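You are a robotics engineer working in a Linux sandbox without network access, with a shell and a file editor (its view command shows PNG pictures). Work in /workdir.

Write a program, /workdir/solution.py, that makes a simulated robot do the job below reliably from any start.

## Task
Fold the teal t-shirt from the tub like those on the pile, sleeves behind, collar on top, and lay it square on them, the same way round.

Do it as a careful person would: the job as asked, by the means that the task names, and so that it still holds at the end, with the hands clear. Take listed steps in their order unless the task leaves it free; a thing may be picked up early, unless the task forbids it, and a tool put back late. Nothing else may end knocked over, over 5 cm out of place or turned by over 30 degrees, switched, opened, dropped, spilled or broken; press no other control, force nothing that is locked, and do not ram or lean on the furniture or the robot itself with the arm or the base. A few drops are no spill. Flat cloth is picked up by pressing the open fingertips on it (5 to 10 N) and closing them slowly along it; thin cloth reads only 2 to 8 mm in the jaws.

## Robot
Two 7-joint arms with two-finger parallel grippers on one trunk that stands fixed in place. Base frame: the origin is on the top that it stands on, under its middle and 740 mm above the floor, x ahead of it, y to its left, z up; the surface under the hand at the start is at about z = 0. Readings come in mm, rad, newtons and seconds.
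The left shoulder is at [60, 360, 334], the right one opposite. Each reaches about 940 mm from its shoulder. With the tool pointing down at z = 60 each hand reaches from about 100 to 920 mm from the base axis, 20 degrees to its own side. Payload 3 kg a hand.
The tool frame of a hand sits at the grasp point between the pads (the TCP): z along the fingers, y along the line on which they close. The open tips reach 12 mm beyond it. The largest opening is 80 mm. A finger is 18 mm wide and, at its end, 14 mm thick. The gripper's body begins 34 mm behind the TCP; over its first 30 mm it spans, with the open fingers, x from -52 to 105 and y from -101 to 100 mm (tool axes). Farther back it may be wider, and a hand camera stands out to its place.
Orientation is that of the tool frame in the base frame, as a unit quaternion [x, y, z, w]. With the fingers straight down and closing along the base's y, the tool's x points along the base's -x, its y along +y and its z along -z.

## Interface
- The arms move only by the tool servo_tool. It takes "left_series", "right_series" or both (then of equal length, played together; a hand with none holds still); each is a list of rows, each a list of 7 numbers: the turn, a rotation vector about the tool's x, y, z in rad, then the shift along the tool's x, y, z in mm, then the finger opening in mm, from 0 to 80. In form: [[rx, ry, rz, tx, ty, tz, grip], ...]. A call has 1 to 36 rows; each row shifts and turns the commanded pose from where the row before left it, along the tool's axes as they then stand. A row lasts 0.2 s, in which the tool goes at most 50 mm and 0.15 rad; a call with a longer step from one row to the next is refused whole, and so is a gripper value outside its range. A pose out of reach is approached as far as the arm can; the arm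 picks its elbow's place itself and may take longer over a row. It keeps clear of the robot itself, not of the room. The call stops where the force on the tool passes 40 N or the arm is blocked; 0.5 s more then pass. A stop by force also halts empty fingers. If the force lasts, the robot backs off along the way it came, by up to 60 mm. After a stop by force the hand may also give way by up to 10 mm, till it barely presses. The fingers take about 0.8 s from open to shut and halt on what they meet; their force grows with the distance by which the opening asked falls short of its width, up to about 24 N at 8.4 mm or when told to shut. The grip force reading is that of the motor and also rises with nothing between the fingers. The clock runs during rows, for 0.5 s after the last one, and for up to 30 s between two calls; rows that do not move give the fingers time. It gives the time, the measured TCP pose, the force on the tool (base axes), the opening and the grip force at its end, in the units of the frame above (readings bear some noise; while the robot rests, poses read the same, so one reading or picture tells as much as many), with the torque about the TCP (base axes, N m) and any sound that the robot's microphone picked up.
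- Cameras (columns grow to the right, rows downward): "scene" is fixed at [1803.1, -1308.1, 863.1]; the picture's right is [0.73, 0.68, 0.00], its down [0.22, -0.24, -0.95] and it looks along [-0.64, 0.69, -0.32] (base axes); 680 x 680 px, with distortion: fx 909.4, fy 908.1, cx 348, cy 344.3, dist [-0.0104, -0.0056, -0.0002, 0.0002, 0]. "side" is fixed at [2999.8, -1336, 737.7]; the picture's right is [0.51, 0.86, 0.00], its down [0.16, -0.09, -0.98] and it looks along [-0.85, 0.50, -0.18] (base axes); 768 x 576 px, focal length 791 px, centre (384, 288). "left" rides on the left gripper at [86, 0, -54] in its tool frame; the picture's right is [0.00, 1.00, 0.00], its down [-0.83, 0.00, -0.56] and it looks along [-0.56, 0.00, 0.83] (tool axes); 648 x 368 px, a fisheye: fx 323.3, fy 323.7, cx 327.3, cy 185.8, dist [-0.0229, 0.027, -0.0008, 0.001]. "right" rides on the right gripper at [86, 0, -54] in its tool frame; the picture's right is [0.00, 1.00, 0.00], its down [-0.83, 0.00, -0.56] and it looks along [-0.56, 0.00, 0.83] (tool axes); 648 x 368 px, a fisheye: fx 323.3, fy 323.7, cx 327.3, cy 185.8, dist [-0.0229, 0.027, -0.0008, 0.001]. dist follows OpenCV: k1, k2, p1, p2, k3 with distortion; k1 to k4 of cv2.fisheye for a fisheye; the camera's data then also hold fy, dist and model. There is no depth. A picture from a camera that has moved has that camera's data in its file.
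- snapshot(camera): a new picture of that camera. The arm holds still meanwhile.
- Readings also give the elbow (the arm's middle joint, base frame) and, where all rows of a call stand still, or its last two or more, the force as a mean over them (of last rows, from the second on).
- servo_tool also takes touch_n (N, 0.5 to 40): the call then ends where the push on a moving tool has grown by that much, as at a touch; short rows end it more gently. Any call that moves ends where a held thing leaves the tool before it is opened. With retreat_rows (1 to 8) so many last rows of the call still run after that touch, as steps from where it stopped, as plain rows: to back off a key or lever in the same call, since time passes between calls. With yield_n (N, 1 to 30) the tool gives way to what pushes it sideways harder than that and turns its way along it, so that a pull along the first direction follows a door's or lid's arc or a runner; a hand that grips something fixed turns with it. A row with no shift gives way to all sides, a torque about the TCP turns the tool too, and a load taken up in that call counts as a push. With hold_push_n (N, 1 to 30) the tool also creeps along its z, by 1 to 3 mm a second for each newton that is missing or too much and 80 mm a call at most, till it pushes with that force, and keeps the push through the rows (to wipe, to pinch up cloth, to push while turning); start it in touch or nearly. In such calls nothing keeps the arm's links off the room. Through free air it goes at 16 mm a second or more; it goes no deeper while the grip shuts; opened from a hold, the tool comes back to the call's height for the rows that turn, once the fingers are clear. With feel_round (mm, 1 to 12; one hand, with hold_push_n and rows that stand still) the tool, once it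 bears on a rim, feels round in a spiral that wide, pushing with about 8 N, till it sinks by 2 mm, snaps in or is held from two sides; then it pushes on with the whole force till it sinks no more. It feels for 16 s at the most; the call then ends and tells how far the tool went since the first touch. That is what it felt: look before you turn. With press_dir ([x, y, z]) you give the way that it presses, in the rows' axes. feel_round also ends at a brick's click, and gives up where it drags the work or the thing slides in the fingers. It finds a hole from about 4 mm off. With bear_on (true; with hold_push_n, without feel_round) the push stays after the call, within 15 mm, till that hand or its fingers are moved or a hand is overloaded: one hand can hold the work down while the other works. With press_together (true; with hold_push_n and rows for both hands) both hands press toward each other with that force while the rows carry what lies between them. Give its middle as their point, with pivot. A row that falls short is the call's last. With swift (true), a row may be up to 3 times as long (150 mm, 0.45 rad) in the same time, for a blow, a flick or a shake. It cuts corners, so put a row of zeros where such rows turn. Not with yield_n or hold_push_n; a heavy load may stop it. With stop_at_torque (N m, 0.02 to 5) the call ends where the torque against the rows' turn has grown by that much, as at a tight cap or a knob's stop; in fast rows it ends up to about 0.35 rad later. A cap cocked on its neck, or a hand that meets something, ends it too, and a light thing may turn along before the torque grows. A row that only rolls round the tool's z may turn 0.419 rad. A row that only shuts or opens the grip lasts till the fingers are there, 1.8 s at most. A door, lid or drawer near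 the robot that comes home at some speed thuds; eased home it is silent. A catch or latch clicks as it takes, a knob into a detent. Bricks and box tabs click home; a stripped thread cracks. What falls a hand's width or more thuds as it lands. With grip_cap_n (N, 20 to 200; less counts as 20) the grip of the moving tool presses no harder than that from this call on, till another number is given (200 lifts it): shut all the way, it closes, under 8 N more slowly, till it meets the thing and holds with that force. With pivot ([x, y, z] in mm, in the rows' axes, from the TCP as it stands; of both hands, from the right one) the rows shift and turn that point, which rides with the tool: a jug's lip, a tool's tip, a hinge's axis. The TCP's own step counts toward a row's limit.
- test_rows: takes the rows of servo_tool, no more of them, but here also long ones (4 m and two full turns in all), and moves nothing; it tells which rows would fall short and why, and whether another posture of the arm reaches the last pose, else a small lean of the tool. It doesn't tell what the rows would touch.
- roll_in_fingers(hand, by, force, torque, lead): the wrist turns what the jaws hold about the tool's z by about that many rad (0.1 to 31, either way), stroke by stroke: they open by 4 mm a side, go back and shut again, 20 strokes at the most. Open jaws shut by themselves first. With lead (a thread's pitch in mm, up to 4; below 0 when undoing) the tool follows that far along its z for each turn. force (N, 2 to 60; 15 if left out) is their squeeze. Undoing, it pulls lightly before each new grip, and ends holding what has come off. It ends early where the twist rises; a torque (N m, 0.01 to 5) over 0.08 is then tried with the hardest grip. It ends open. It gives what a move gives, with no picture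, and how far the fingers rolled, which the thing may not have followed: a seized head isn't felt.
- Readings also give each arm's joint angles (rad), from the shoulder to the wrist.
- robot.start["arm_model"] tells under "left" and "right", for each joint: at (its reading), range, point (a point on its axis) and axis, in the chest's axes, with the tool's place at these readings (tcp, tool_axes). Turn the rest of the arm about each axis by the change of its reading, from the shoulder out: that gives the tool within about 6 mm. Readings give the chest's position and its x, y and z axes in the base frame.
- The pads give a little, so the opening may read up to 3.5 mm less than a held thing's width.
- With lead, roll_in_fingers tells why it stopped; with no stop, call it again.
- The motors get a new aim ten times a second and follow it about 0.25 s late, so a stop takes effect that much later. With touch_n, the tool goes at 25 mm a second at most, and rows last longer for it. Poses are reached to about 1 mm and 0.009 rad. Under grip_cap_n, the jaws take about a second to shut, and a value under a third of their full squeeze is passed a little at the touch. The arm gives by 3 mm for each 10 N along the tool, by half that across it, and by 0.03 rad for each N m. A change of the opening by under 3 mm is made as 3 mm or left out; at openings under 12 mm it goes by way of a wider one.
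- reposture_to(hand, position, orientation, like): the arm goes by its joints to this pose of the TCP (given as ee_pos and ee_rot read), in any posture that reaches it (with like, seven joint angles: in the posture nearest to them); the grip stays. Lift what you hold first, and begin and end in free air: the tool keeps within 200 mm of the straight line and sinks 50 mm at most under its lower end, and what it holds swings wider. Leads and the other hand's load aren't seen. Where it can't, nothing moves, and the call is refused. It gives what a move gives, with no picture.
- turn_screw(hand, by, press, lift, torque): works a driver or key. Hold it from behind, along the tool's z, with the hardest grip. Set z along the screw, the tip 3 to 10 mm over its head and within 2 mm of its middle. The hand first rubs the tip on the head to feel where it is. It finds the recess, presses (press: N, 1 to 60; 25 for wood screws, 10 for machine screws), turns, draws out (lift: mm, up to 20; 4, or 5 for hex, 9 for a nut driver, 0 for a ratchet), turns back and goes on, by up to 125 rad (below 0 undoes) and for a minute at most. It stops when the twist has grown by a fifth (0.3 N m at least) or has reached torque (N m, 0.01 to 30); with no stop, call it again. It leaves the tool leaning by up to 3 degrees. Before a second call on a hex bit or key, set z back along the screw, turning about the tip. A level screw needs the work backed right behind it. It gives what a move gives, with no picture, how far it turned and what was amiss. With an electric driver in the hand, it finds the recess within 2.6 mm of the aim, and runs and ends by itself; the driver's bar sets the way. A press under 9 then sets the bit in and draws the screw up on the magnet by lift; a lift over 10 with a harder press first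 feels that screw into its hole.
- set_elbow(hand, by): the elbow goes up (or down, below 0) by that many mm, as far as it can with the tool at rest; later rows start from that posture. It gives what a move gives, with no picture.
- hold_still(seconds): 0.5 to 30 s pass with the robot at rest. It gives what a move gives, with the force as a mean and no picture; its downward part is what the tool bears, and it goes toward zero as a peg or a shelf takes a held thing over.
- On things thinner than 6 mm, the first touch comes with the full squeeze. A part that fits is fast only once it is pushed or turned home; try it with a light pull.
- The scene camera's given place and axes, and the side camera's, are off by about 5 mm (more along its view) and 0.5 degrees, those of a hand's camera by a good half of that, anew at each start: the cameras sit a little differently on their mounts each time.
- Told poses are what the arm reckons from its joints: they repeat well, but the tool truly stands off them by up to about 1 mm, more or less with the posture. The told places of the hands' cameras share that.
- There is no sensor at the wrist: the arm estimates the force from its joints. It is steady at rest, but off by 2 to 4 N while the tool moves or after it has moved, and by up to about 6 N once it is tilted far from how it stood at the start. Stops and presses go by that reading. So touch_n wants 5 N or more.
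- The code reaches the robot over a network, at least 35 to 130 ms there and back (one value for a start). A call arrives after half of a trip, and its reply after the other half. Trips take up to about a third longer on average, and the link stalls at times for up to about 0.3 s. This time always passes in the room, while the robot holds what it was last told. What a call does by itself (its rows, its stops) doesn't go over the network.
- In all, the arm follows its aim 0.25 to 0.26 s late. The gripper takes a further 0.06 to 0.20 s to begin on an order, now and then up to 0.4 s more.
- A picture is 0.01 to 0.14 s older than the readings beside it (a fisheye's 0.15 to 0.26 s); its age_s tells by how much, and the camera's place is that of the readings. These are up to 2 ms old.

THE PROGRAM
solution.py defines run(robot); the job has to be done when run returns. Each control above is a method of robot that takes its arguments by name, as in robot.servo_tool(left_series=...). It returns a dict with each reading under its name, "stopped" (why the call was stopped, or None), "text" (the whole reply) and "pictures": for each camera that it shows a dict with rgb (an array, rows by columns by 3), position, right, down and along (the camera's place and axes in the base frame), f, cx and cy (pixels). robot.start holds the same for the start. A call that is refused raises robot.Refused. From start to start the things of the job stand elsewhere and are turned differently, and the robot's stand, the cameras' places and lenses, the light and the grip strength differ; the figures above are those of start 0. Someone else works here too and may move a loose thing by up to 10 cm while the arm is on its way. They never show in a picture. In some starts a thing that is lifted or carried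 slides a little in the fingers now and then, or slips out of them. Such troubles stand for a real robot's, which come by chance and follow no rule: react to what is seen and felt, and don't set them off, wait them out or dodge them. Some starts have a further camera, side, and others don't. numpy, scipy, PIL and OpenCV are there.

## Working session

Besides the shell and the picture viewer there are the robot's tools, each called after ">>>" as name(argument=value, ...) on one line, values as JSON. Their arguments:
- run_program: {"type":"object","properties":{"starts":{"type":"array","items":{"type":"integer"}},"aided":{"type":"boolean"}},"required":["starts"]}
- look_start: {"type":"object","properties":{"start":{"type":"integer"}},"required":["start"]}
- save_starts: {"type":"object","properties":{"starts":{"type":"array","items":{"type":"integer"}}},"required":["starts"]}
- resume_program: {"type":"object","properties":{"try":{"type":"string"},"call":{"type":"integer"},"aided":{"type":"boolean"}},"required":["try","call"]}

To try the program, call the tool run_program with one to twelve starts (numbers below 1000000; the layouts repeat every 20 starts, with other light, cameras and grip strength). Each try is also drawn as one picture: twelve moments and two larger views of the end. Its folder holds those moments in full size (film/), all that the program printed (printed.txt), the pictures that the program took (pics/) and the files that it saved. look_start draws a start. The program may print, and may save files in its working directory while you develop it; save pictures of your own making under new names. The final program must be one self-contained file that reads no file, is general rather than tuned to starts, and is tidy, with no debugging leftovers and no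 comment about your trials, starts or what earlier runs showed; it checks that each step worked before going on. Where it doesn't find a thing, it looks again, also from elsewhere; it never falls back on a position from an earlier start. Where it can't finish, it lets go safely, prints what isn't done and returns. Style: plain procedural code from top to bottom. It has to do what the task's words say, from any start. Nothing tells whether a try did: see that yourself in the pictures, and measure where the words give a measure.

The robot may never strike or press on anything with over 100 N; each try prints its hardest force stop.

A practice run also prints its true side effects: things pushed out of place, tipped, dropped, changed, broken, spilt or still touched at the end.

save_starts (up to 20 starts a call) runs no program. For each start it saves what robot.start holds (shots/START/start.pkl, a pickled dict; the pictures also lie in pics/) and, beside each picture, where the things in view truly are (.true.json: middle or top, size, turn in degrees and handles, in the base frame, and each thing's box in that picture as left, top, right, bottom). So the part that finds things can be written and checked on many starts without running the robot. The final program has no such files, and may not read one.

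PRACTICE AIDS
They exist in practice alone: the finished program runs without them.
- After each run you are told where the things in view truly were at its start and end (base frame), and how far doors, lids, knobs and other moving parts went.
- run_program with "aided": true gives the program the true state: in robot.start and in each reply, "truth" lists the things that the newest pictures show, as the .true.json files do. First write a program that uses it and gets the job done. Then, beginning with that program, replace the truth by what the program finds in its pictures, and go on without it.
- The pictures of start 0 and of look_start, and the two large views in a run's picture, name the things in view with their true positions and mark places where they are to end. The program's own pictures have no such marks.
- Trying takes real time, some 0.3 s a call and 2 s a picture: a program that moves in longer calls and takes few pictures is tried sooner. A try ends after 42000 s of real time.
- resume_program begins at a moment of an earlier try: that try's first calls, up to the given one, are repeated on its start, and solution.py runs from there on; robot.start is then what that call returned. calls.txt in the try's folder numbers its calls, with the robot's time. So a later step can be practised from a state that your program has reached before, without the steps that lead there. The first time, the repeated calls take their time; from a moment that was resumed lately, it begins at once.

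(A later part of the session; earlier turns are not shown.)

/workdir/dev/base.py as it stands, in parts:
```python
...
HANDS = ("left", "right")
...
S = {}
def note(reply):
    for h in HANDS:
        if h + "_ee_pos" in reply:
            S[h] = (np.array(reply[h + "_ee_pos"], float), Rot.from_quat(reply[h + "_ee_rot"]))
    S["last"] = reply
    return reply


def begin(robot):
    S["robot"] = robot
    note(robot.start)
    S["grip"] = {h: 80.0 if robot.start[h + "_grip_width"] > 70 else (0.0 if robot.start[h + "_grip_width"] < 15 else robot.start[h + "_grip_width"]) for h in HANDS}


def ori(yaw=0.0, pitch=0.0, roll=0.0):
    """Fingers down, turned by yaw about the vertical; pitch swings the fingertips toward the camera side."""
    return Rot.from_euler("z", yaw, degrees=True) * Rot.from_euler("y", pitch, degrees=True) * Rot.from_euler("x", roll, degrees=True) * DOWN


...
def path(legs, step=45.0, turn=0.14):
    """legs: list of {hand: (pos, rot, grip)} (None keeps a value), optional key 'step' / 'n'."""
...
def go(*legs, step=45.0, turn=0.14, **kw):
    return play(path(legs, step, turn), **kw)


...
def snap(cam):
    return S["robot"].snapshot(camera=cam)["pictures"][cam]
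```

>>> run_program(starts=[0], aided=true)

```text
start 0: the program ran to its end; ended at 13 s after 9 calls; force stops 0; side effects: none; picture: runs/002_start0/film.png
truly, at the start (base frame, mm): teal t-shirt middle [587.0, 171.0, 31.0], its own corners (two of the hem, then the upper outer ends) [[577.0, 204.0, 8.0], [569.0, 178.0, 1.0], [499.0, 116.0, 1.0], [688.0, 195.0, 2.0]], the middle of its top edge [603.0, 127.0, 2.0], 21% lying open; white washing tub middle [533.0, 404.0, 35.0], turned 89.0 degrees; folded teal t-shirt middle [534.0, -325.0, 31.0], turned 91.0 degrees; folded teal t-shirt middle [535.0, -328.0, 10.0], turned 89.0 degrees
truly, at the end (base frame, mm): teal t-shirt middle [587.0, 171.0, 31.0], its own corners (two of the hem, then the upper outer ends) [[577.0, 204.0, 8.0], [569.0, 178.0, 1.0], [499.0, 116.0, 1.0], [688.0, 195.0, 2.0]], the middle of its top edge [603.0, 127.0, 2.0], 21% lying open; folded teal t-shirt middle [534.0, -325.0, 31.0], turned 91.0 degrees; folded teal t-shirt middle [535.0, -328.0, 10.0], turned 89.0 degrees; white washing tub middle [533.0, 404.0, 35.0], turned 89.0 degrees; caddy handle middle [420.0, 200.0, -146.0], turned 90.0 degrees; caddy divider middle [512.0, 148.0, -147.0], turned 90.0 degrees; caddy divider middle [512.0, 108.0, -147.0], turned 90.0 degrees; white linen tray middle [435.0, -390.0, -170.0], turned 90.0 degrees; caddy grid middle [515.0, 205.0, -169.0], turned 90.0 degrees; cream drip tray middle [480.0, 200.0, -174.0], turned 90.0 degrees; caddy grid middle [515.0, 283.0, -169.0], turned 90.0 degrees; fill valve body middle [520.0, -160.0, -142.0], turned 90.0 degrees; new diaphragm middle [525.0, -10.0, -172.0], turned 90.0 degrees; white spares tray middle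 [525.0, -10.0, -179.0], turned 90.0 degrees; red tray middle [360.0, -90.0, -172.0], turned 90.0 degrees; cutlery caddy middle [530.0, 470.0, -145.0], turned 90.0 degrees
.2]
left_torque: [0.28, 0.12, -0.11]
left_grip_width: 79.9
left_finger_force: 0.0
left_joint angles: [0.094, 0.546, 0.23, 1.525, 0.063, 1.653, 0.312]
left_elbow: [290.1, 319.0, 561.9]
right_ee_pos: [560.5, -323.4, 237.1]
right_ee_rot: [-0.001, 0.956, 0.001, -0.295]
right_contact_force: [-0.4, -1.0, -0.3]
right_torque: [0.39, -0.01, -0.08]
right_grip_width: 79.9
right_finger_force: 0.0
right_joint angles: [0.209, 0.339, -0.166, 1.834, 0.075, 1.574, 0.01]
right_elbow: [241.0, -336.0, 604.9]
left joints allow a turn about the tool's z of: [4.712, -1.92]
right joints allow a turn about the tool's z of: [2.094, -3.665]
chest position: [-0.0, 0.1, 333.9]
chest axes: [[1.0, 0.0, 0.0], [0.0, 1.0, 0.0], [0.0, 0.0, 1.0]] [] 6.511657476425171
8.782978773117065
10.549052238464355
time_s: 6.1
left_ee_pos: [471.3, 199.5, 527.8]
left_ee_rot: [-0.001, 0.955, 0.003, -0.296]
left_contact_force: [0.0, -1.1, 0.1]
left_torque: [0.02, 0.09, -0.05]
left_grip_width: 79.9
left_finger_force: 0.1
left_joint angles: [0.051, 0.052, 0.237, 1.473, 0.182, 2.19, 0.356]
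left_elbow: [155.9, 336.1, 645.0]
right_ee_pos: [441.3, -200.3, 525.8]
right_ee_rot: [-0.001, 0.956, 0.0, -0.295]
right_contact_force: [0.1, -0.6, -1.9]
right_torque: [0.23, 0.2, 0.14]
right_grip_width: 79.9
right_finger_force: 0.2
right_joint angles: [0.332, -0.051, -0.038, 1.602, 0.195, 2.159, 0.354]
right_elbow: [124.0, -340.9, 654.1]
left joints allow a turn about the tool's z of: [4.014, -1.571]
right joints allow a turn about the tool's z of: [1.571, -4.014]
chest position: [-0.0, 0.1, 333.9]
chest axes: [[1.0, 0.0, 0.0], [0.0, 1.0, 0.0], [0.0, 0.0, 1.0]] 17.721394062042236
time_s: 12.2
left_ee_pos: [493.8, 168.4, 162.4]
left_ee_rot: [0.0, 0.996, -0.003, 0.094]
left_contact_force: [-0.2, 1.5, 2.0]
left_torque: [-0.07, -0.04, 0.09]
left_grip_width: 79.9
left_finger_force: 0.0
left_joint angles: [0.066, 0.038, 0.339, 2.595, -0.241, 0.344, 0.625]
left_elbow: [148.0, 327.0, 647.1]
right_ee_pos: [399.6, -326.1, 139.4]
right_ee_rot: [0.001, 0.975, -0.001, 0.222]
right_contact_force: [0.4, -0.2, 1.7]
right_torque: [0.0, 0.2, -0.07]
right_grip_width: 79.9
right_finger_force: 0.1
right_joint angles: [-0.918, -0.454, 1.445, 2.89, 1.955, 0.216, -1.321]
right_elbow: [47.0, -208.0, 623.1]
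left joints allow a turn about the tool's z of: [4.189, -1.396]
right joints allow a turn about the tool's z of: [4.538, -2.094]
chest position: [-0.0, 0.1, 333.9]
chest axes: [[1.0, 0.0, 0.0], [0.0, 1.0, 0.0], [0.0, 0.0, 1.0]] 38.41170263290405
```

```bash
cd /workdir; ls runs/002_start0 runs/002_start0/*/; cat runs/002_start0/calls.txt; head -c 1500 runs/002_start0/printed.txt; cat > dev/mont.py <<'EOF'
import sys,glob
from PIL import Image, ImageDraw
def mont(files,cols,scale=1.0,out='/tmp/m.png'):
    ims=[Image.open(f).convert('RGB') for f in files]
    w=int(max(i.width for i in ims)*scale);h=int(max(i.height for i in ims)*scale)
    W=Image.new('RGB',(w*cols,h*((len(ims)+cols-1)//cols)))
    for k,(i,f) in enumerate(zip(ims,files)):
        i=i.resize((int(i.width*scale),int(i.height*scale)),Image.LANCZOS)
        ImageDraw.Draw(i).text((3,3),f.split('/')[-1],fill=(255,255,0))
        W.paste(i,((k%cols)*w,(k//cols)*h))
    W.save(out)
if __name__=='__main__':
    mont(sys.argv[3:],int(sys.argv[1]),float(sys.argv[2]))
EOF
python3 dev/mont.py 2 1.4 $(ls runs/002_start0/pics/*.png | grep -v 000_)
```

```text
runs/002_start0:
calls.txt
film
film.png
pics
printed.txt
solution.py

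runs/002_start0/film/:
00_0s.png
01_0s.png
02_6s.png
03_6s.png
04_6s.png
05_6s.png
06_12s.png
07_12s.png
08_12s.png
09_12s.png
10_13s.png
11_13s.png

runs/002_start0/pics/:
000_left.json
000_left.png
000_right.json
000_right.png
000_scene.json
000_scene.png
000_side.json
000_side.png
002_left.json
002_left.png
003_right.json
003_right.png
006_left.json
006_left.png
007_right.json
007_right.png
010_left.json
010_left.png
011_right.json
011_right.png
1 2.8 s servo_tool
2 3.0 s snapshot
3 3.1 s snapshot
4 6.1 s servo_tool
5 6.3 s snapshot
6 6.4 s snapshot
7 12.2 s servo_tool
8 12.3 s snapshot
9 12.4 s snapshot
['stopped', 'text', 'time_s', 'left_ee_pos', 'left_ee_rot', 'left_contact_force', 'left_torque', 'left_grip_width', 'left_finger_force', 'left_joint angles', 'left_elbow', 'right_ee_pos', 'right_ee_rot', 'right_contact_force', 'right_torque', 'right_grip_width', 'right_finger_force', 'right_joint angles', 'right_elbow', 'chest position', 'chest axes', 'truth', 'pictures', 'arm_model']
[{'name': 'teal t-shirt', 'centre': [587.0, 171.0, 31.0], 'corners': [[569.0, 260.0, 74.0], [480.0, 103.0, 2.0], [633.0, 76.0, 1.0], [669.0, 267.0, 19.0]], 'top_z': 101.0, 'own_corners': [[577.0, 204.0, 8.0], [569.0, 178.0, 1.0], [499.0, 116.0, 1.0], [688.0, 195.0, 2.0]], 'lies_open': 0.21, 'neck': [603.0, 127.0, 2.0]}, {'name': 'white washing tub', 'centre': [533.0, 404.0, 35.0], 'size': [230.0, 300.0, 70.0], 'yaw': 89.0, 'tilt': 0, 'foot_top_z': [0.0, 70.0]}, {'name': 'folded teal t-shirt', 'centre': [534.0, -325.0, 31.0], 'size': [189.0, 229.0, 21.0], 'yaw': 91.0, 'tilt': 0, 'foot_top_z': [21.0, 42.0]}, {'name': 'folded teal t-shirt', 'centre': [535.0, -328.0, 10.0], 'size': [189.0, 229.0, 21.0], 'yaw': 89.0, 'tilt': 0, 'foot_top_z': [-2.0, 22.0]}]
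time_s: 2.8
left_ee_pos: [601.0, 171.6, 237.2]
left_ee_rot: [0.001, 0.956, -0.001, -0.294]
left_contact_force: [0.0, -1.9, 0.2]
left_torque: [0.28, 0.12, -0.11]
left_grip_width: 79.9
left_finger_force: 0.0
left_joint angles: [0.094, 0.546, 0.23, 1.525, 0.063, 1.653, 0.312]
left_elbow: [290.1, 319.0, 561.9]
right_ee_pos: [560.5, -323.4, 237.1]
right
```

View /tmp/m.png

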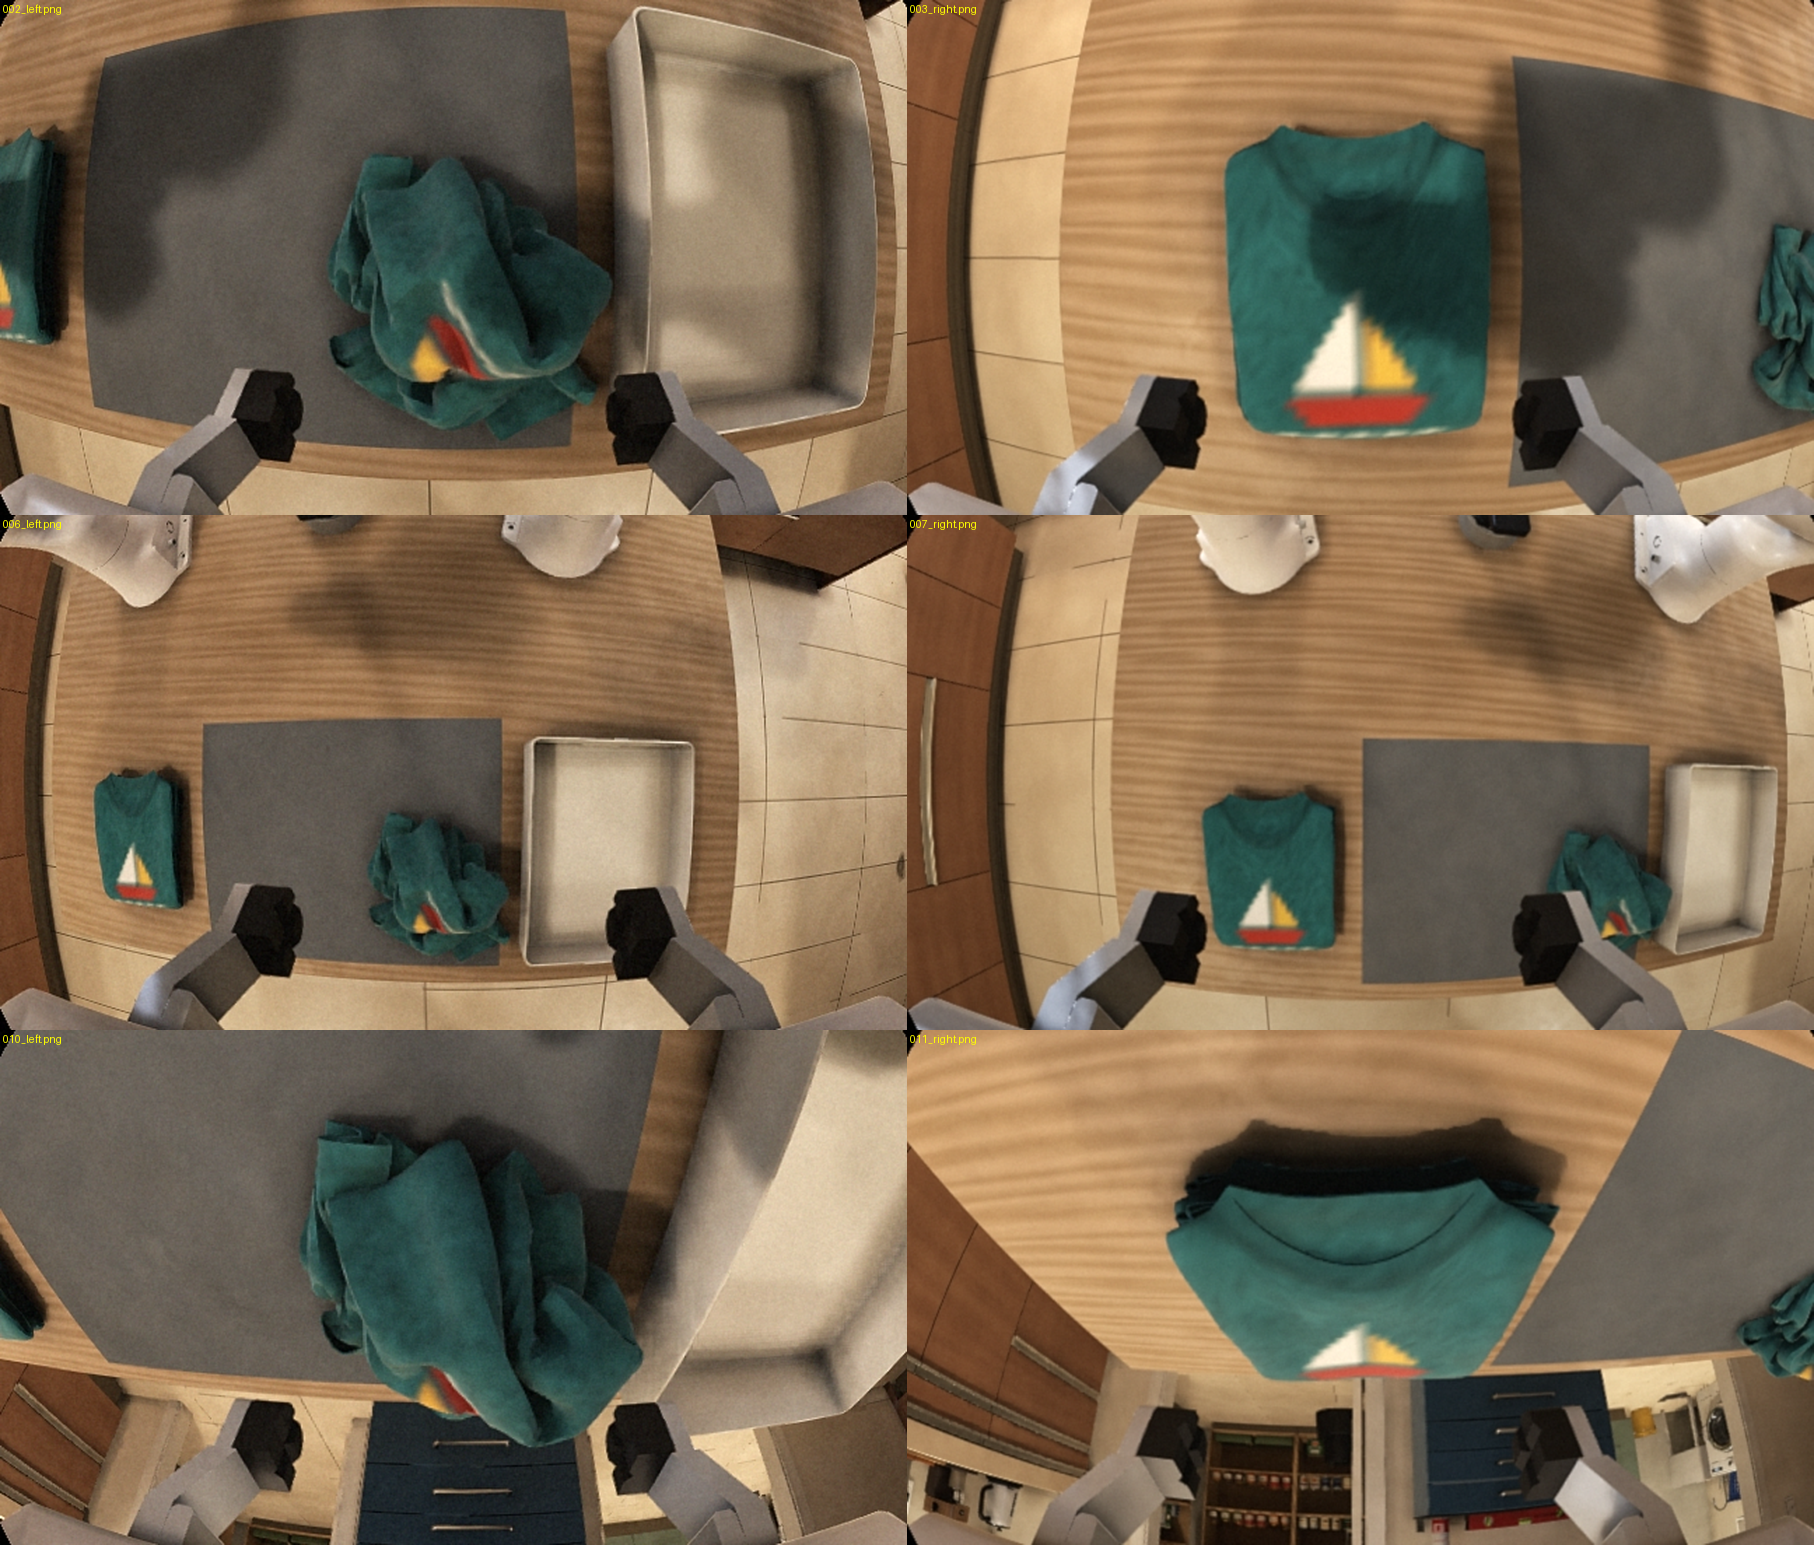

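```bash
cd /workdir; cat >> dev/base.py <<'EOF'


def shirt_truth(reply=None):
    reply = reply or S["last"]
    for t in reply.get("truth", []):
        if t["name"] == "teal t-shirt":
            return t


def brief(tag):
    r = S["last"]
    print(tag, "t=%.1f" % r["time_s"], "real %.0f" % (time.time() - T0), *["| %s %s F%s w%.1f f%.1f" % (h[0], r[h + "_ee_pos"], r[h + "_contact_force"], r[h + "_grip_width"], r[h + "_finger_force"]) for h in HANDS])


def tsnap(cam):
    r = S["robot"].snapshot(camera=cam)
    t = shirt_truth(r)
    if t:
        print("   truth", cam, {k: t[k] for k in ("centre", "top_z", "own_corners", "neck", "lies_open") if k in t})
    return r["pictures"][cam]


T0 = time.time()
EOF
cat > dev/e2.py <<'EOF'
def pinch(h, xy, yaw, w=44):
    r = ori(yaw)
    go({h: ([*xy, 130], r, w)}, {h: ([*xy, 30], r, w)}, {h: ([*xy, 20], r, w)})
    brief("above")
    snap(h)
    rep = note(S["robot"].servo_tool(**{h + "_series": [[0, 0, 0, 0, 0, 0, w]] * 5}, hold_push_n=7))
    brief("pushed"); print(rep["text"].split("\n")[0], rep["stopped"])
    rep = note(S["robot"].servo_tool(**{h + "_series": [[0, 0, 0, 0, 0, 0, g] for g in np.linspace(w, 0, 9)] + [[0, 0, 0, 0, 0, 0, 0]] * 2}, hold_push_n=7))
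    S["grip"][h] = 0
    brief("closed"); print(rep["text"].split("\n")[0], rep["stopped"])
    snap(h)


def run(robot):
    begin(robot)
    pinch("right", (500, 120), 90)
    go({"right": ([500, 120, 60],)}, {"right": ([430, 0, 80], ori(60))})
    brief("pulled"); snap("right"); tsnap("scene")
    pinch("left", (682, 190), 90)
    go({"left": ([682, 190, 100],)})
    brief("lifted"); snap("left"); tsnap("scene")
    go({"left": ([600, 190, 300], ori(90)), "right": ([450, -60, 300], ori(90))}, {"left": ([500, 230, 560],), "right": ([500, -170, 560],)})
    brief("up"); tsnap("scene"); tsnap("side")
EOF
cat dev/base.py dev/e2.py > solution.py
```

```text
(no output)
```

>>> run_program(starts=[0], aided=true)

```text
start 0: the program ran to its end; ended at 30 s after 19 calls; force stops 0; side effects: child tee is still touched; picture: runs/003_start0/film.png
truly, at the start (base frame, mm): teal t-shirt middle [587.0, 171.0, 31.0], its own corners (two of the hem, then the upper outer ends) [[577.0, 204.0, 8.0], [569.0, 178.0, 1.0], [499.0, 116.0, 1.0], [688.0, 195.0, 2.0]], the middle of its top edge [603.0, 127.0, 2.0], 21% lying open; white washing tub middle [533.0, 404.0, 35.0], turned 89.0 degrees; folded teal t-shirt middle [534.0, -325.0, 31.0], turned 91.0 degrees; folded teal t-shirt middle [535.0, -328.0, 10.0], turned 89.0 degrees
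truly, at the end (base frame, mm): teal t-shirt middle [497.0, -2.0, 469.0], its own corners (two of the hem, then the upper outer ends) [[493.0, 108.0, 292.0], [502.0, -93.0, 365.0], [482.0, -175.0, 535.0], [512.0, 227.0, 524.0]], the middle of its top edge [514.0, 8.0, 391.0], 16% lying open
above t=3.9 real 19 | l [475.4, 421.1, 325.8] F[0.0, 0.1, 0.2] w79.9 f0.0 | r [500.8, 120.3, 21.3] F[-0.6, -0.1, 4.6] w44.0 f0.0
pushed t=5.7 real 51 | l [475.4, 421.0, 325.9] F[0.0, 0.1, -0.1] w79.9 f0.0 | r [500.8, 120.9, 20.5] F[0.0, -1.2, 6.7] w44.0 f0.1
time_s: 5.7 None
closed t=13.7 real 222 | l [475.3, 421.0, 325.9] F[-0.1, 0.1, -0.2] w79.9 f0.0 | r [502.0, 121.5, 20.2] F[2.7, 0.8, 7.2] w6.5 f4.1
time_s: 13.7 None
pulled t=15.5 real 262 | l [475.4, 421.1, 325.7] F[-0.2, 0.0, -0.1] w79.9 f0.1 | r [428.8, -2.2, 77.6] F[1.0, 0.4, 0.8] w4.1 f23.9
   truth scene {'centre': [527.0, 107.0, 29.0], 'top_z': 85.0, 'own_corners': [[552.0, 166.0, 8.0], [533.0, 138.0, 1.0], [409.0, 1.0, 53.0], [670.0, 142.0, 3.0]], 'neck': [570.0, 88.0, 2.0], 'lies_open': 0.27}
above t=19.6 real 356 | l [681.7, 189.5, 20.6] F[0.5, 0.6, 1.7] w44.0 f0.1 | r [428.9, -1.7, 77.6] F[1.3, -1.1, 0.6] w4.1 f24.4
pushed t=21.4 real 392 | l [682.3, 189.6, 15.0] F[0.1, 0.1, 4.6] w44.0 f0.2 | r [428.9, -1.5, 77.6] F[1.3, -1.1, 0.6] w4.1 f24.3
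time_s: 21.4 None
closed t=25.2 real 473 | l [682.6, 189.5, 14.9] F[-1.0, -0.3, 6.7] w1.9 f23.8 | r [428.9, -1.5, 77.6] F[1.3, -1.1, 0.7] w4.1 f24.3
time_s: 25.2 None
lifted t=26.6 real 499 | l [681.2, 189.9, 96.8] F[0.2, 0.5, 0.2] w1.9 f24.6 | r [428.8, -1.5, 77.6] F[1.2, -1.3, 0.5] w4.1 f23.5
   truth scene {'centre': [533.0, 106.0, 32.0], 'top_z': 92.0, 'own_corners': [[553.0, 166.0, 8.0], [533.0, 138.0, 1.0], [409.0, 1.0, 53.0], [700.0, 170.0, 53.0]], 'neck': [571.0, 90.0, 2.0], 'lies_open': 0.28}
up t=30.1 real 562 | l [499.4, 228.3, 559.7] F[0.5, -2.8, 0.1] w1.9 f24.0 | r [499.9, -168.4, 559.9] F[-0.5, 2.9, 1.3] w4.1 f24.4
   truth scene {'centre': [496.0, -2.0, 469.0], 'top_z': 565.0, 'own_corners': [[483.0, 108.0, 292.0], [498.0, -92.0, 365.0], [482.0, -175.0, 535.0], [512.0, 227.0, 525.0]], 'neck': [516.0, 7.0, 391.0], 'lies_open': 0.17}
   truth side {'centre': [497.0, -2.0, 469.0], 'top_z': 564.0, 'own_corners': [[490.0, 108.0, 292.0], [502.0, -92.0, 365.0], [482.0, -175.0, 535.0], [512.0, 227.0, 525.0]], 'neck': [516.0, 8.0, 391.0], 'lies_open': 0.16}
```

```bash
cd /workdir; python3 dev/mont.py 3 0.9 $(ls runs/003_start0/pics/*.png | grep -v 000_ | grep -E 'left|right'); python3 - <<'EOF'
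from PIL import Image
import glob
fs=[f for f in sorted(glob.glob('/workdir/runs/003_start0/pics/*_s*.png')) if '000_' not in f]
print(fs)
W=Image.new('RGB',(1750,664+480))
W.paste(Image.open('/tmp/m.png'),(0,0))
W.paste(Image.open(fs[1]).crop((200,200,560,560)).resize((480,480)),(0,664))
W.paste(Image.open(fs[2]).crop((200,0,560,360)).resize((480,480)),(480,664))
W.paste(Image.open(fs[3]).crop((250,100,500,350)).resize((480,480)),(960,664))
W.save('/tmp/m.png')
EOF
```

```text
['/workdir/runs/003_start0/pics/010_scene.png', '/workdir/runs/003_start0/pics/020_scene.png', '/workdir/runs/003_start0/pics/022_scene.png', '/workdir/runs/003_start0/pics/023_side.png']
```

View /tmp/m.png

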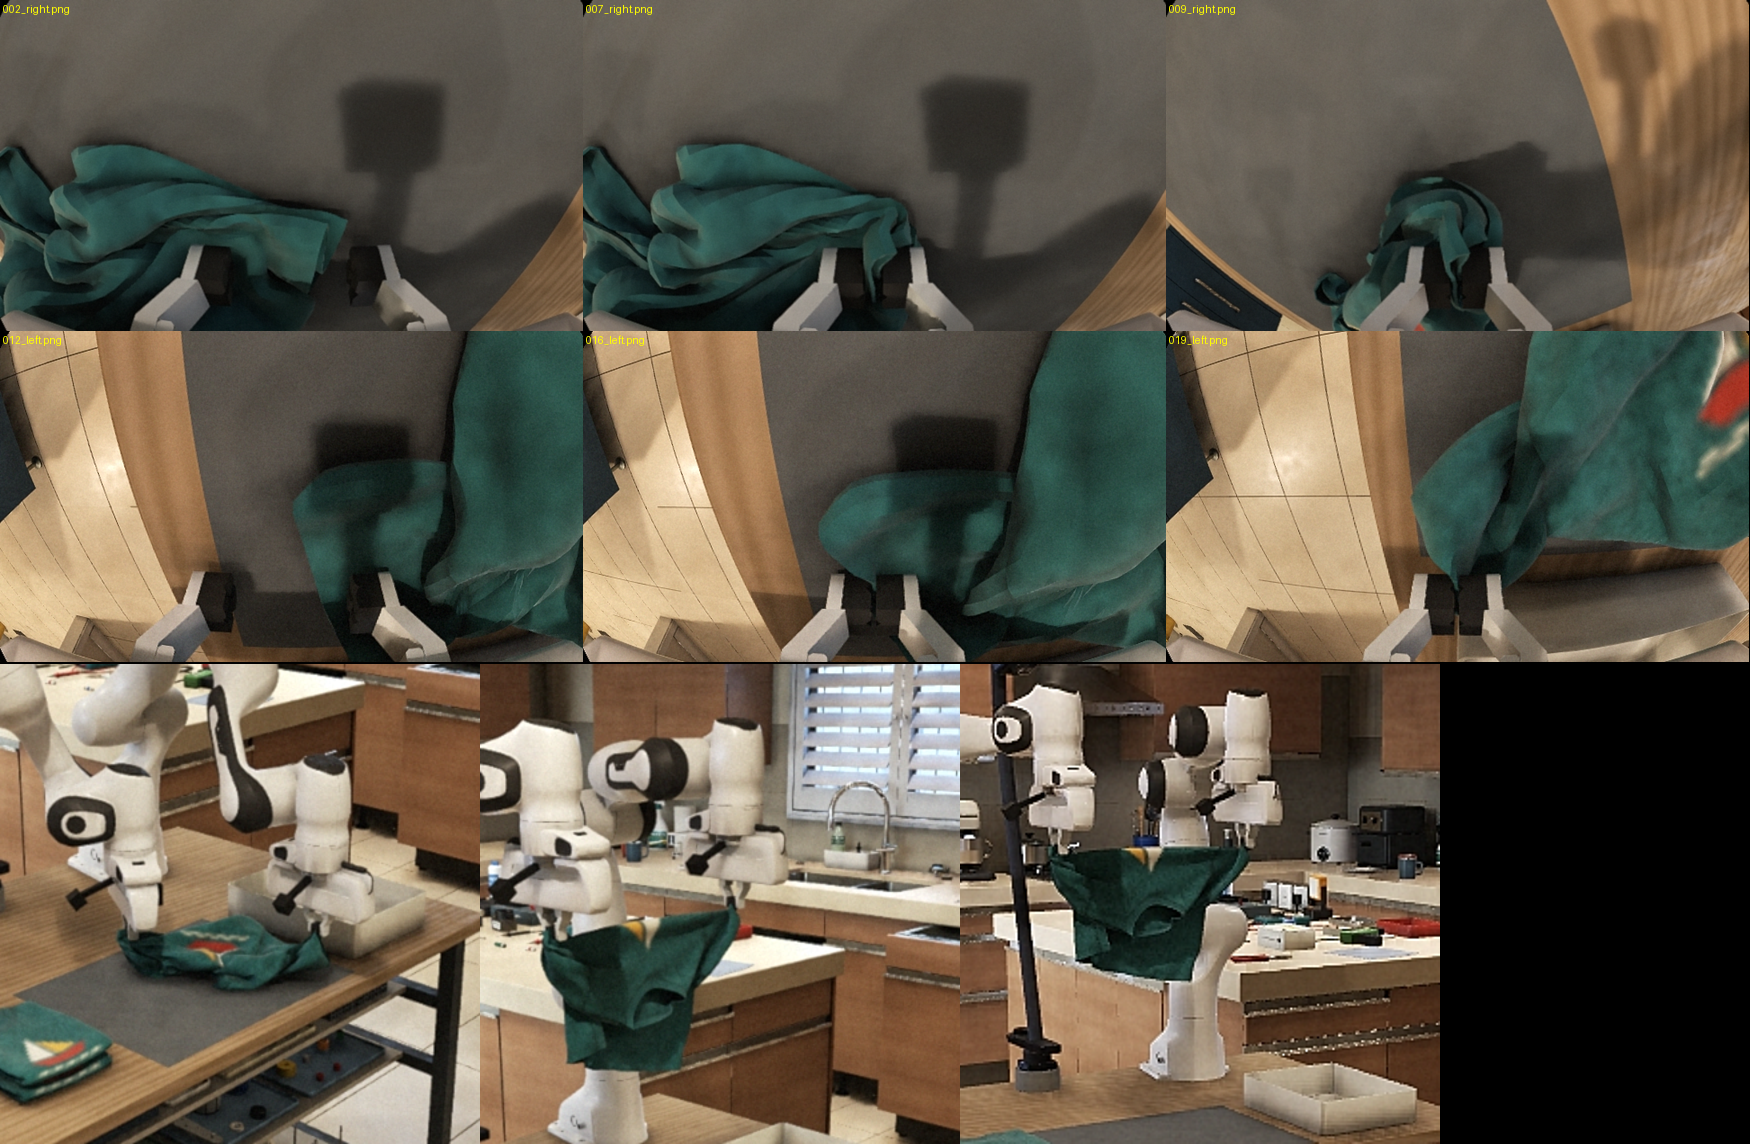

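```bash
cd /workdir; cat > dev/e3.py <<'EOF'
def run(robot):
    begin(robot)
    print("wall", T0 % 10000)
    t = shirt_truth()
    c = np.array(t["centre"][:2])
    h = "left"
    w = 60
    go({h: ([*c, 200], ori(90), w)}, {h: ([*c, 45],)})
    brief("above")
    rep = note(robot.servo_tool(left_series=[[0, 0, 0, 0, 0, 0, w]] * 4 + [[0, 0, 0, 0.01, 0, 0, g] for g in np.linspace(w, 0, 6)] + [[0, 0, 0, 0.01, 0, 0, 0]] * 2, hold_push_n=6))
    S["grip"][h] = 0
    brief("closed")
    go({h: ([c[0] - 50, c[1], 550],)})
    brief("up")
    tsnap("scene")
    print("wall", time.time() % 10000)
EOF
cat dev/base.py dev/e3.py > solution.py
```

```text
(no output)
```

>>> run_program(starts=[1,13,15,11], aided=true)

```text
start 1: the program ran to its end; ended at 11 s after 4 calls; force stops 1, the hardest at 56 N; side effects: child tee is still touched; picture: runs/004_start1/film.png
truly, at the start (base frame, mm): teal t-shirt middle [571.0, 138.0, 31.0], its own corners (two of the hem, then the upper outer ends) [[573.0, 172.0, 8.0], [557.0, 150.0, 1.0], [470.0, 115.0, 1.0], [674.0, 126.0, 2.0]], the middle of its top edge [571.0, 90.0, 2.0], 21% lying open; folded teal t-shirt middle [534.0, -325.0, 31.0], turned 91.0 degrees; white washing tub middle [539.0, 431.0, 35.0], turned 92.0 degrees; folded teal t-shirt middle [535.0, -328.0, 10.0], turned 89.0 degrees
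truly, at the end (base frame, mm): teal t-shirt middle [548.0, 147.0, 211.0], its own corners (two of the hem, then the upper outer ends) [[551.0, 179.0, 247.0], [549.0, 173.0, 197.0], [516.0, 75.0, 97.0], [566.0, 171.0, 26.0]], the middle of its top edge [549.0, 123.0, 204.0], 12% lying open; white washing tub middle [539.0, 431.0, 35.0], turned 92.0 degrees; folded teal t-shirt middle [534.0, -325.0, 31.0], turned 91.0 degrees; folded teal t-shirt middle [535.0, -328.0, 10.0], turned 89.0 degrees; caddy divider middle [512.0, 148.0, -147.0], turned 90.0 degrees; caddy divider middle [512.0, 108.0, -147.0], turned 90.0 degrees
wall 3079.0520083904266
above t=3.9 real 34 | l [571.5, 137.7, 45.4] F[-0.6, -0.3, 2.2] w60.0 f0.0 | r [553.4, -39.4, 290.0] F[-0.1, -0.2, -0.2] w80.2 f0.1
closed t=8.5 real 203 | l [571.4, 137.7, 32.4] F[-1.1, 0.1, 5.2] w9.1 f36.0 | r [553.4, -39.4, 290.0] F[-0.1, -0.2, -0.2] w80.2 f0.0
stopped: stopped in row 8 (left hand): the force on the tool passed its limit at 56 N (the readings are from after the stop) (hand on the other arm); the commanded pose is now the measured one
up t=10.5 real 267 | l [544.5, 147.0, 280.1] F[-1.7, 0.9, -0.7] w9.1 f36.0 | r [555.3, -37.8, 314.0] F[-0.2, -1.1, 2.2] w80.2 f0.0
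   truth scene {'centre': [548.0, 148.0, 212.0], 'top_z': 310.0, 'own_corners': [[551.0, 180.0, 247.0], [548.0, 173.0, 198.0], [521.0, 79.0, 97.0], [567.0, 174.0, 24.0]], 'neck': [550.0, 124.0, 204.0], 'lies_open': 0.12}
wall 3350.594521045685

start 13: the program ran to its end; ended at 12 s after 4 calls; force stops 0; side effects: child tee is still touched; picture: runs/004_start13/film.png
truly, at the start (base frame, mm): teal t-shirt middle [493.0, 148.0, 31.0], its own corners (two of the hem, then the upper outer ends) [[489.0, 182.0, 8.0], [477.0, 158.0, 1.0], [397.0, 109.0, 1.0], [597.0, 155.0, 2.0]], the middle of its top edge [502.0, 102.0, 2.0], 21% lying open; white washing tub middle [533.0, 410.0, 35.0], turned 90.0 degrees; folded teal t-shirt middle [534.0, -325.0, 31.0], turned 91.0 degrees; folded teal t-shirt middle [535.0, -328.0, 10.0], turned 89.0 degrees
truly, at the end (base frame, mm): teal t-shirt middle [448.0, 148.0, 485.0], its own corners (two of the hem, then the upper outer ends) [[456.0, 185.0, 508.0], [447.0, 158.0, 458.0], [393.0, 75.0, 393.0], [486.0, 180.0, 303.0]], the middle of its top edge [450.0, 120.0, 477.0], 14% lying open; folded teal t-shirt middle [534.0, -325.0, 31.0], turned 91.0 degrees; folded teal t-shirt middle [535.0, -328.0, 10.0], turned 89.0 degrees
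wall 3079.0526564121246
above t=3.9 real 30 | l [492.9, 147.7, 44.6] F[-2.0, 0.9, 1.4] w60.0 f0.1 | r [581.2, -44.7, 271.5] F[0.8, -0.1, 0.5] w80.0 f0.1
closed t=9.0 real 219 | l [492.8, 147.4, 31.4] F[-2.2, 1.9, 5.5] w8.9 f27.2 | r [581.2, -44.8, 271.6] F[0.8, 0.0, 0.5] w80.0 f0.1
up t=12.0 real 327 | l [444.8, 148.8, 547.8] F[0.3, 0.0, -0.7] w8.8 f26.9 | r [581.2, -44.8, 271.5] F[0.7, 0.1, 0.2] w80.0 f0.0
   truth scene {'centre': [448.0, 148.0, 485.0], 'top_z': 577.0, 'own_corners': [[456.0, 185.0, 508.0], [447.0, 157.0, 458.0], [393.0, 76.0, 393.0], [479.0, 179.0, 303.0]], 'neck': [450.0, 120.0, 477.0], 'lies_open': 0.14}
wall 3413.9094269275665

start 15: the program ran to its end; ended at 12 s after 4 calls; force stops 0; side effects: child tee is still touched; picture: runs/004_start15/film.png
truly, at the start (base frame, mm): teal t-shirt middle [554.0, 156.0, 31.0], its own corners (two of the hem, then the upper outer ends) [[549.0, 190.0, 8.0], [538.0, 166.0, 1.0], [459.0, 115.0, 1.0], [658.0, 165.0, 2.0]], the middle of its top edge [564.0, 110.0, 2.0], 22% lying open; white washing tub middle [540.0, 410.0, 35.0], turned 90.0 degrees; folded teal t-shirt middle [534.0, -325.0, 31.0], turned 91.0 degrees; folded teal t-shirt middle [535.0, -328.0, 10.0], turned 89.0 degrees; cutlery caddy middle [530.0, 470.0, -145.0], turned 90.0 degrees
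truly, at the end (base frame, mm): teal t-shirt middle [511.0, 152.0, 485.0], its own corners (two of the hem, then the upper outer ends) [[516.0, 188.0, 506.0], [511.0, 162.0, 477.0], [463.0, 70.0, 395.0], [549.0, 172.0, 298.0]], the middle of its top edge [513.0, 124.0, 480.0], 14% lying open; folded teal t-shirt middle [534.0, -325.0, 31.0], turned 91.0 degrees; folded teal t-shirt middle [535.0, -328.0, 10.0], turned 89.0 degrees
wall 3079.053384542465
above t=4.0 real 35 | l [553.7, 155.8, 44.7] F[2.2, -0.3, -0.9] w60.0 f0.0 | r [594.9, -86.5, 281.0] F[-0.3, 0.4, -0.6] w80.0 f0.1
closed t=9.1 real 227 | l [553.9, 156.0, 30.6] F[0.6, -0.9, 5.0] w9.1 f27.1 | r [594.8, -86.3, 281.1] F[-0.3, 0.5, -0.6] w80.0 f0.1
up t=12.1 real 336 | l [505.4, 154.4, 547.6] F[3.2, 0.6, -2.6] w8.6 f26.0 | r [594.9, -86.3, 281.0] F[-0.9, 0.6, -0.9] w80.0 f0.1
   truth scene {'centre': [511.0, 152.0, 485.0], 'top_z': 573.0, 'own_corners': [[516.0, 188.0, 506.0], [511.0, 162.0, 477.0], [462.0, 69.0, 396.0], [549.0, 173.0, 298.0]], 'neck': [513.0, 124.0, 480.0], 'lies_open': 0.14}
wall 3420.22376704216

start 11: the program ran to its end; ended at 14 s after 4 calls; force stops 0; side effects: child tee is still touched; picture: runs/004_start11/film.png
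truly, at the start (base frame, mm): teal t-shirt middle [479.0, 24.0, 31.0], its own corners (two of the hem, then the upper outer ends) [[473.0, 58.0, 8.0], [462.0, 33.0, 1.0], [386.0, -21.0, 1.0], [582.0, 36.0, 2.0]], the middle of its top edge [490.0, -22.0, 2.0], 21% lying open; white washing tub middle [431.0, 308.0, 35.0], turned 89.0 degrees; folded teal t-shirt middle [434.0, -425.0, 31.0], turned 91.0 degrees; folded teal t-shirt middle [435.0, -428.0, 10.0], turned 89.0 degrees
truly, at the end (base frame, mm): teal t-shirt middle [432.0, 20.0, 485.0], its own corners (two of the hem, then the upper outer ends) [[438.0, 55.0, 502.0], [432.0, 26.0, 476.0], [376.0, -55.0, 403.0], [473.0, 33.0, 296.0]], the middle of its top edge [433.0, -5.0, 481.0], 14% lying open; folded teal t-shirt middle [434.0, -425.0, 31.0], turned 91.0 degrees; folded teal t-shirt middle [435.0, -428.0, 10.0], turned 89.0 degrees
wall 3079.0516471862793
above t=5.6 real 34 | l [478.8, 24.2, 45.4] F[-0.9, -1.6, 1.6] w60.0 f0.0 | r [558.4, -256.2, 344.4] F[-0.1, 0.9, -0.4] w80.0 f0.0
closed t=10.8 real 220 | l [479.0, 24.4, 33.1] F[-1.2, -0.5, 5.5] w9.0 f27.6 | r [558.4, -256.2, 344.4] F[0.0, 0.8, -0.4] w80.0 f0.0
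up t=13.8 real 320 | l [430.4, 24.5, 548.5] F[-0.4, -0.9, -2.2] w8.7 f27.5 | r [558.4, -256.2, 344.3] F[-0.5, 0.6, -0.3] w80.0 f0.1
   truth scene {'centre': [432.0, 20.0, 485.0], 'top_z': 571.0, 'own_corners': [[438.0, 55.0, 502.0], [432.0, 26.0, 475.0], [375.0, -55.0, 403.0], [474.0, 33.0, 296.0]], 'neck': [433.0, -5.0, 481.0], 'lies_open': 0.14}
wall 3402.7684009075165
```

```bash
cd /workdir
cat >> dev/base.py <<'EOF'


def project(pic, pts):
    d = pts - np.asarray(pic["position"], float)
    x, y, z = d @ np.asarray(pic["right"]), d @ np.asarray(pic["down"]), d @ np.asarray(pic["along"])
    k = pic.get("dist", [0] * 5)
    r = np.hypot(x, y) + 1e-9
    if pic.get("model") == "fisheye":
        a = np.arctan2(r, z)
        s = a * (1 + k[0] * a**2 + k[1] * a**4 + k[2] * a**6 + k[3] * a**8) / r
    else:
        q = (r / z) ** 2
        s = (1 + k[0] * q + k[1] * q * q) / z
    return np.stack([pic["cx"] + pic["f"] * x * s, pic["cy"] + pic.get("fy", pic["f"]) * y * s], -1)


def ortho(pic, x0=0, x1=800, y0=-500, y1=500, z=0.0, res=1.0):
    X, Y = np.meshgrid(np.arange(x0, x1, res), np.arange(y0, y1, res), indexing="ij")
    uv = project(pic, np.stack([X, Y, np.full_like(X, z, dtype=float)], -1)).astype(np.float32)
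    return cv2.remap(pic["rgb"], uv[..., 0], uv[..., 1], cv2.INTER_LINEAR)
EOF
cat > dev/tools.py <<'EOF'
import json,glob,sys
import numpy as np, cv2
from PIL import Image
sys.path.insert(0,'/workdir/dev')
from base import project, ortho
def load(f):
    p=json.load(open(f[:-4]+'.json'))
    p['rgb']=np.array(Image.open(f).convert('RGB'))
    return p
def grid(ims,cols,out='/tmp/m.png',labels=None):
    h=max(i.shape[0] for i in ims);w=max(i.shape[1] for i in ims)
    W=np.zeros((h*((len(ims)+cols-1)//cols),w*cols,3),np.uint8)
    for k,i in enumerate(ims):
        i=np.ascontiguousarray(i)
        if labels: cv2.putText(i,str(labels[k]),(3,14),0,0.5,(255,255,0),1,cv2.LINE_AA)
        W[(k//cols)*h:(k//cols)*h+i.shape[0],(k%cols)*w:(k%cols)*w+i.shape[1]]=i
    Image.fromarray(W).save(out)
EOF
python3 - <<'EOF'
import sys; sys.path.insert(0,'/workdir/dev')
from tools import *
a=ortho(load('/workdir/runs/002_start0/pics/006_left.png'),-100,800,-700,700,0,1.25)
for x in range(-100,800,100): cv2.line(a,(0,int((x+100)/1.25)),(12,int((x+100)/1.25)),(255,0,0)); cv2.putText(a,str(x),(14,int((x+100)/1.25)+4),0,0.4,(255,0,0))
for y in range(-700,700,100): cv2.line(a,(int((y+700)/1.25),0),(int((y+700)/1.25),12),(255,0,0)); cv2.putText(a,str(y),(int((y+700)/1.25)-10,24),0,0.4,(255,0,0))
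b=ortho(load('/workdir/runs/002_start0/pics/002_left.png'),440,740,30,330,0,0.84)
c=ortho(load('/workdir/runs/002_start0/pics/003_right.png'),384,684,-475,-175,42,0.84)
Image.fromarray(np.hstack([a,np.vstack([b,c,np.zeros((720-2*len(b),b.shape[1],3),np.uint8)])])).save('/tmp/m.png')
EOF
```

```text
(no output)
```

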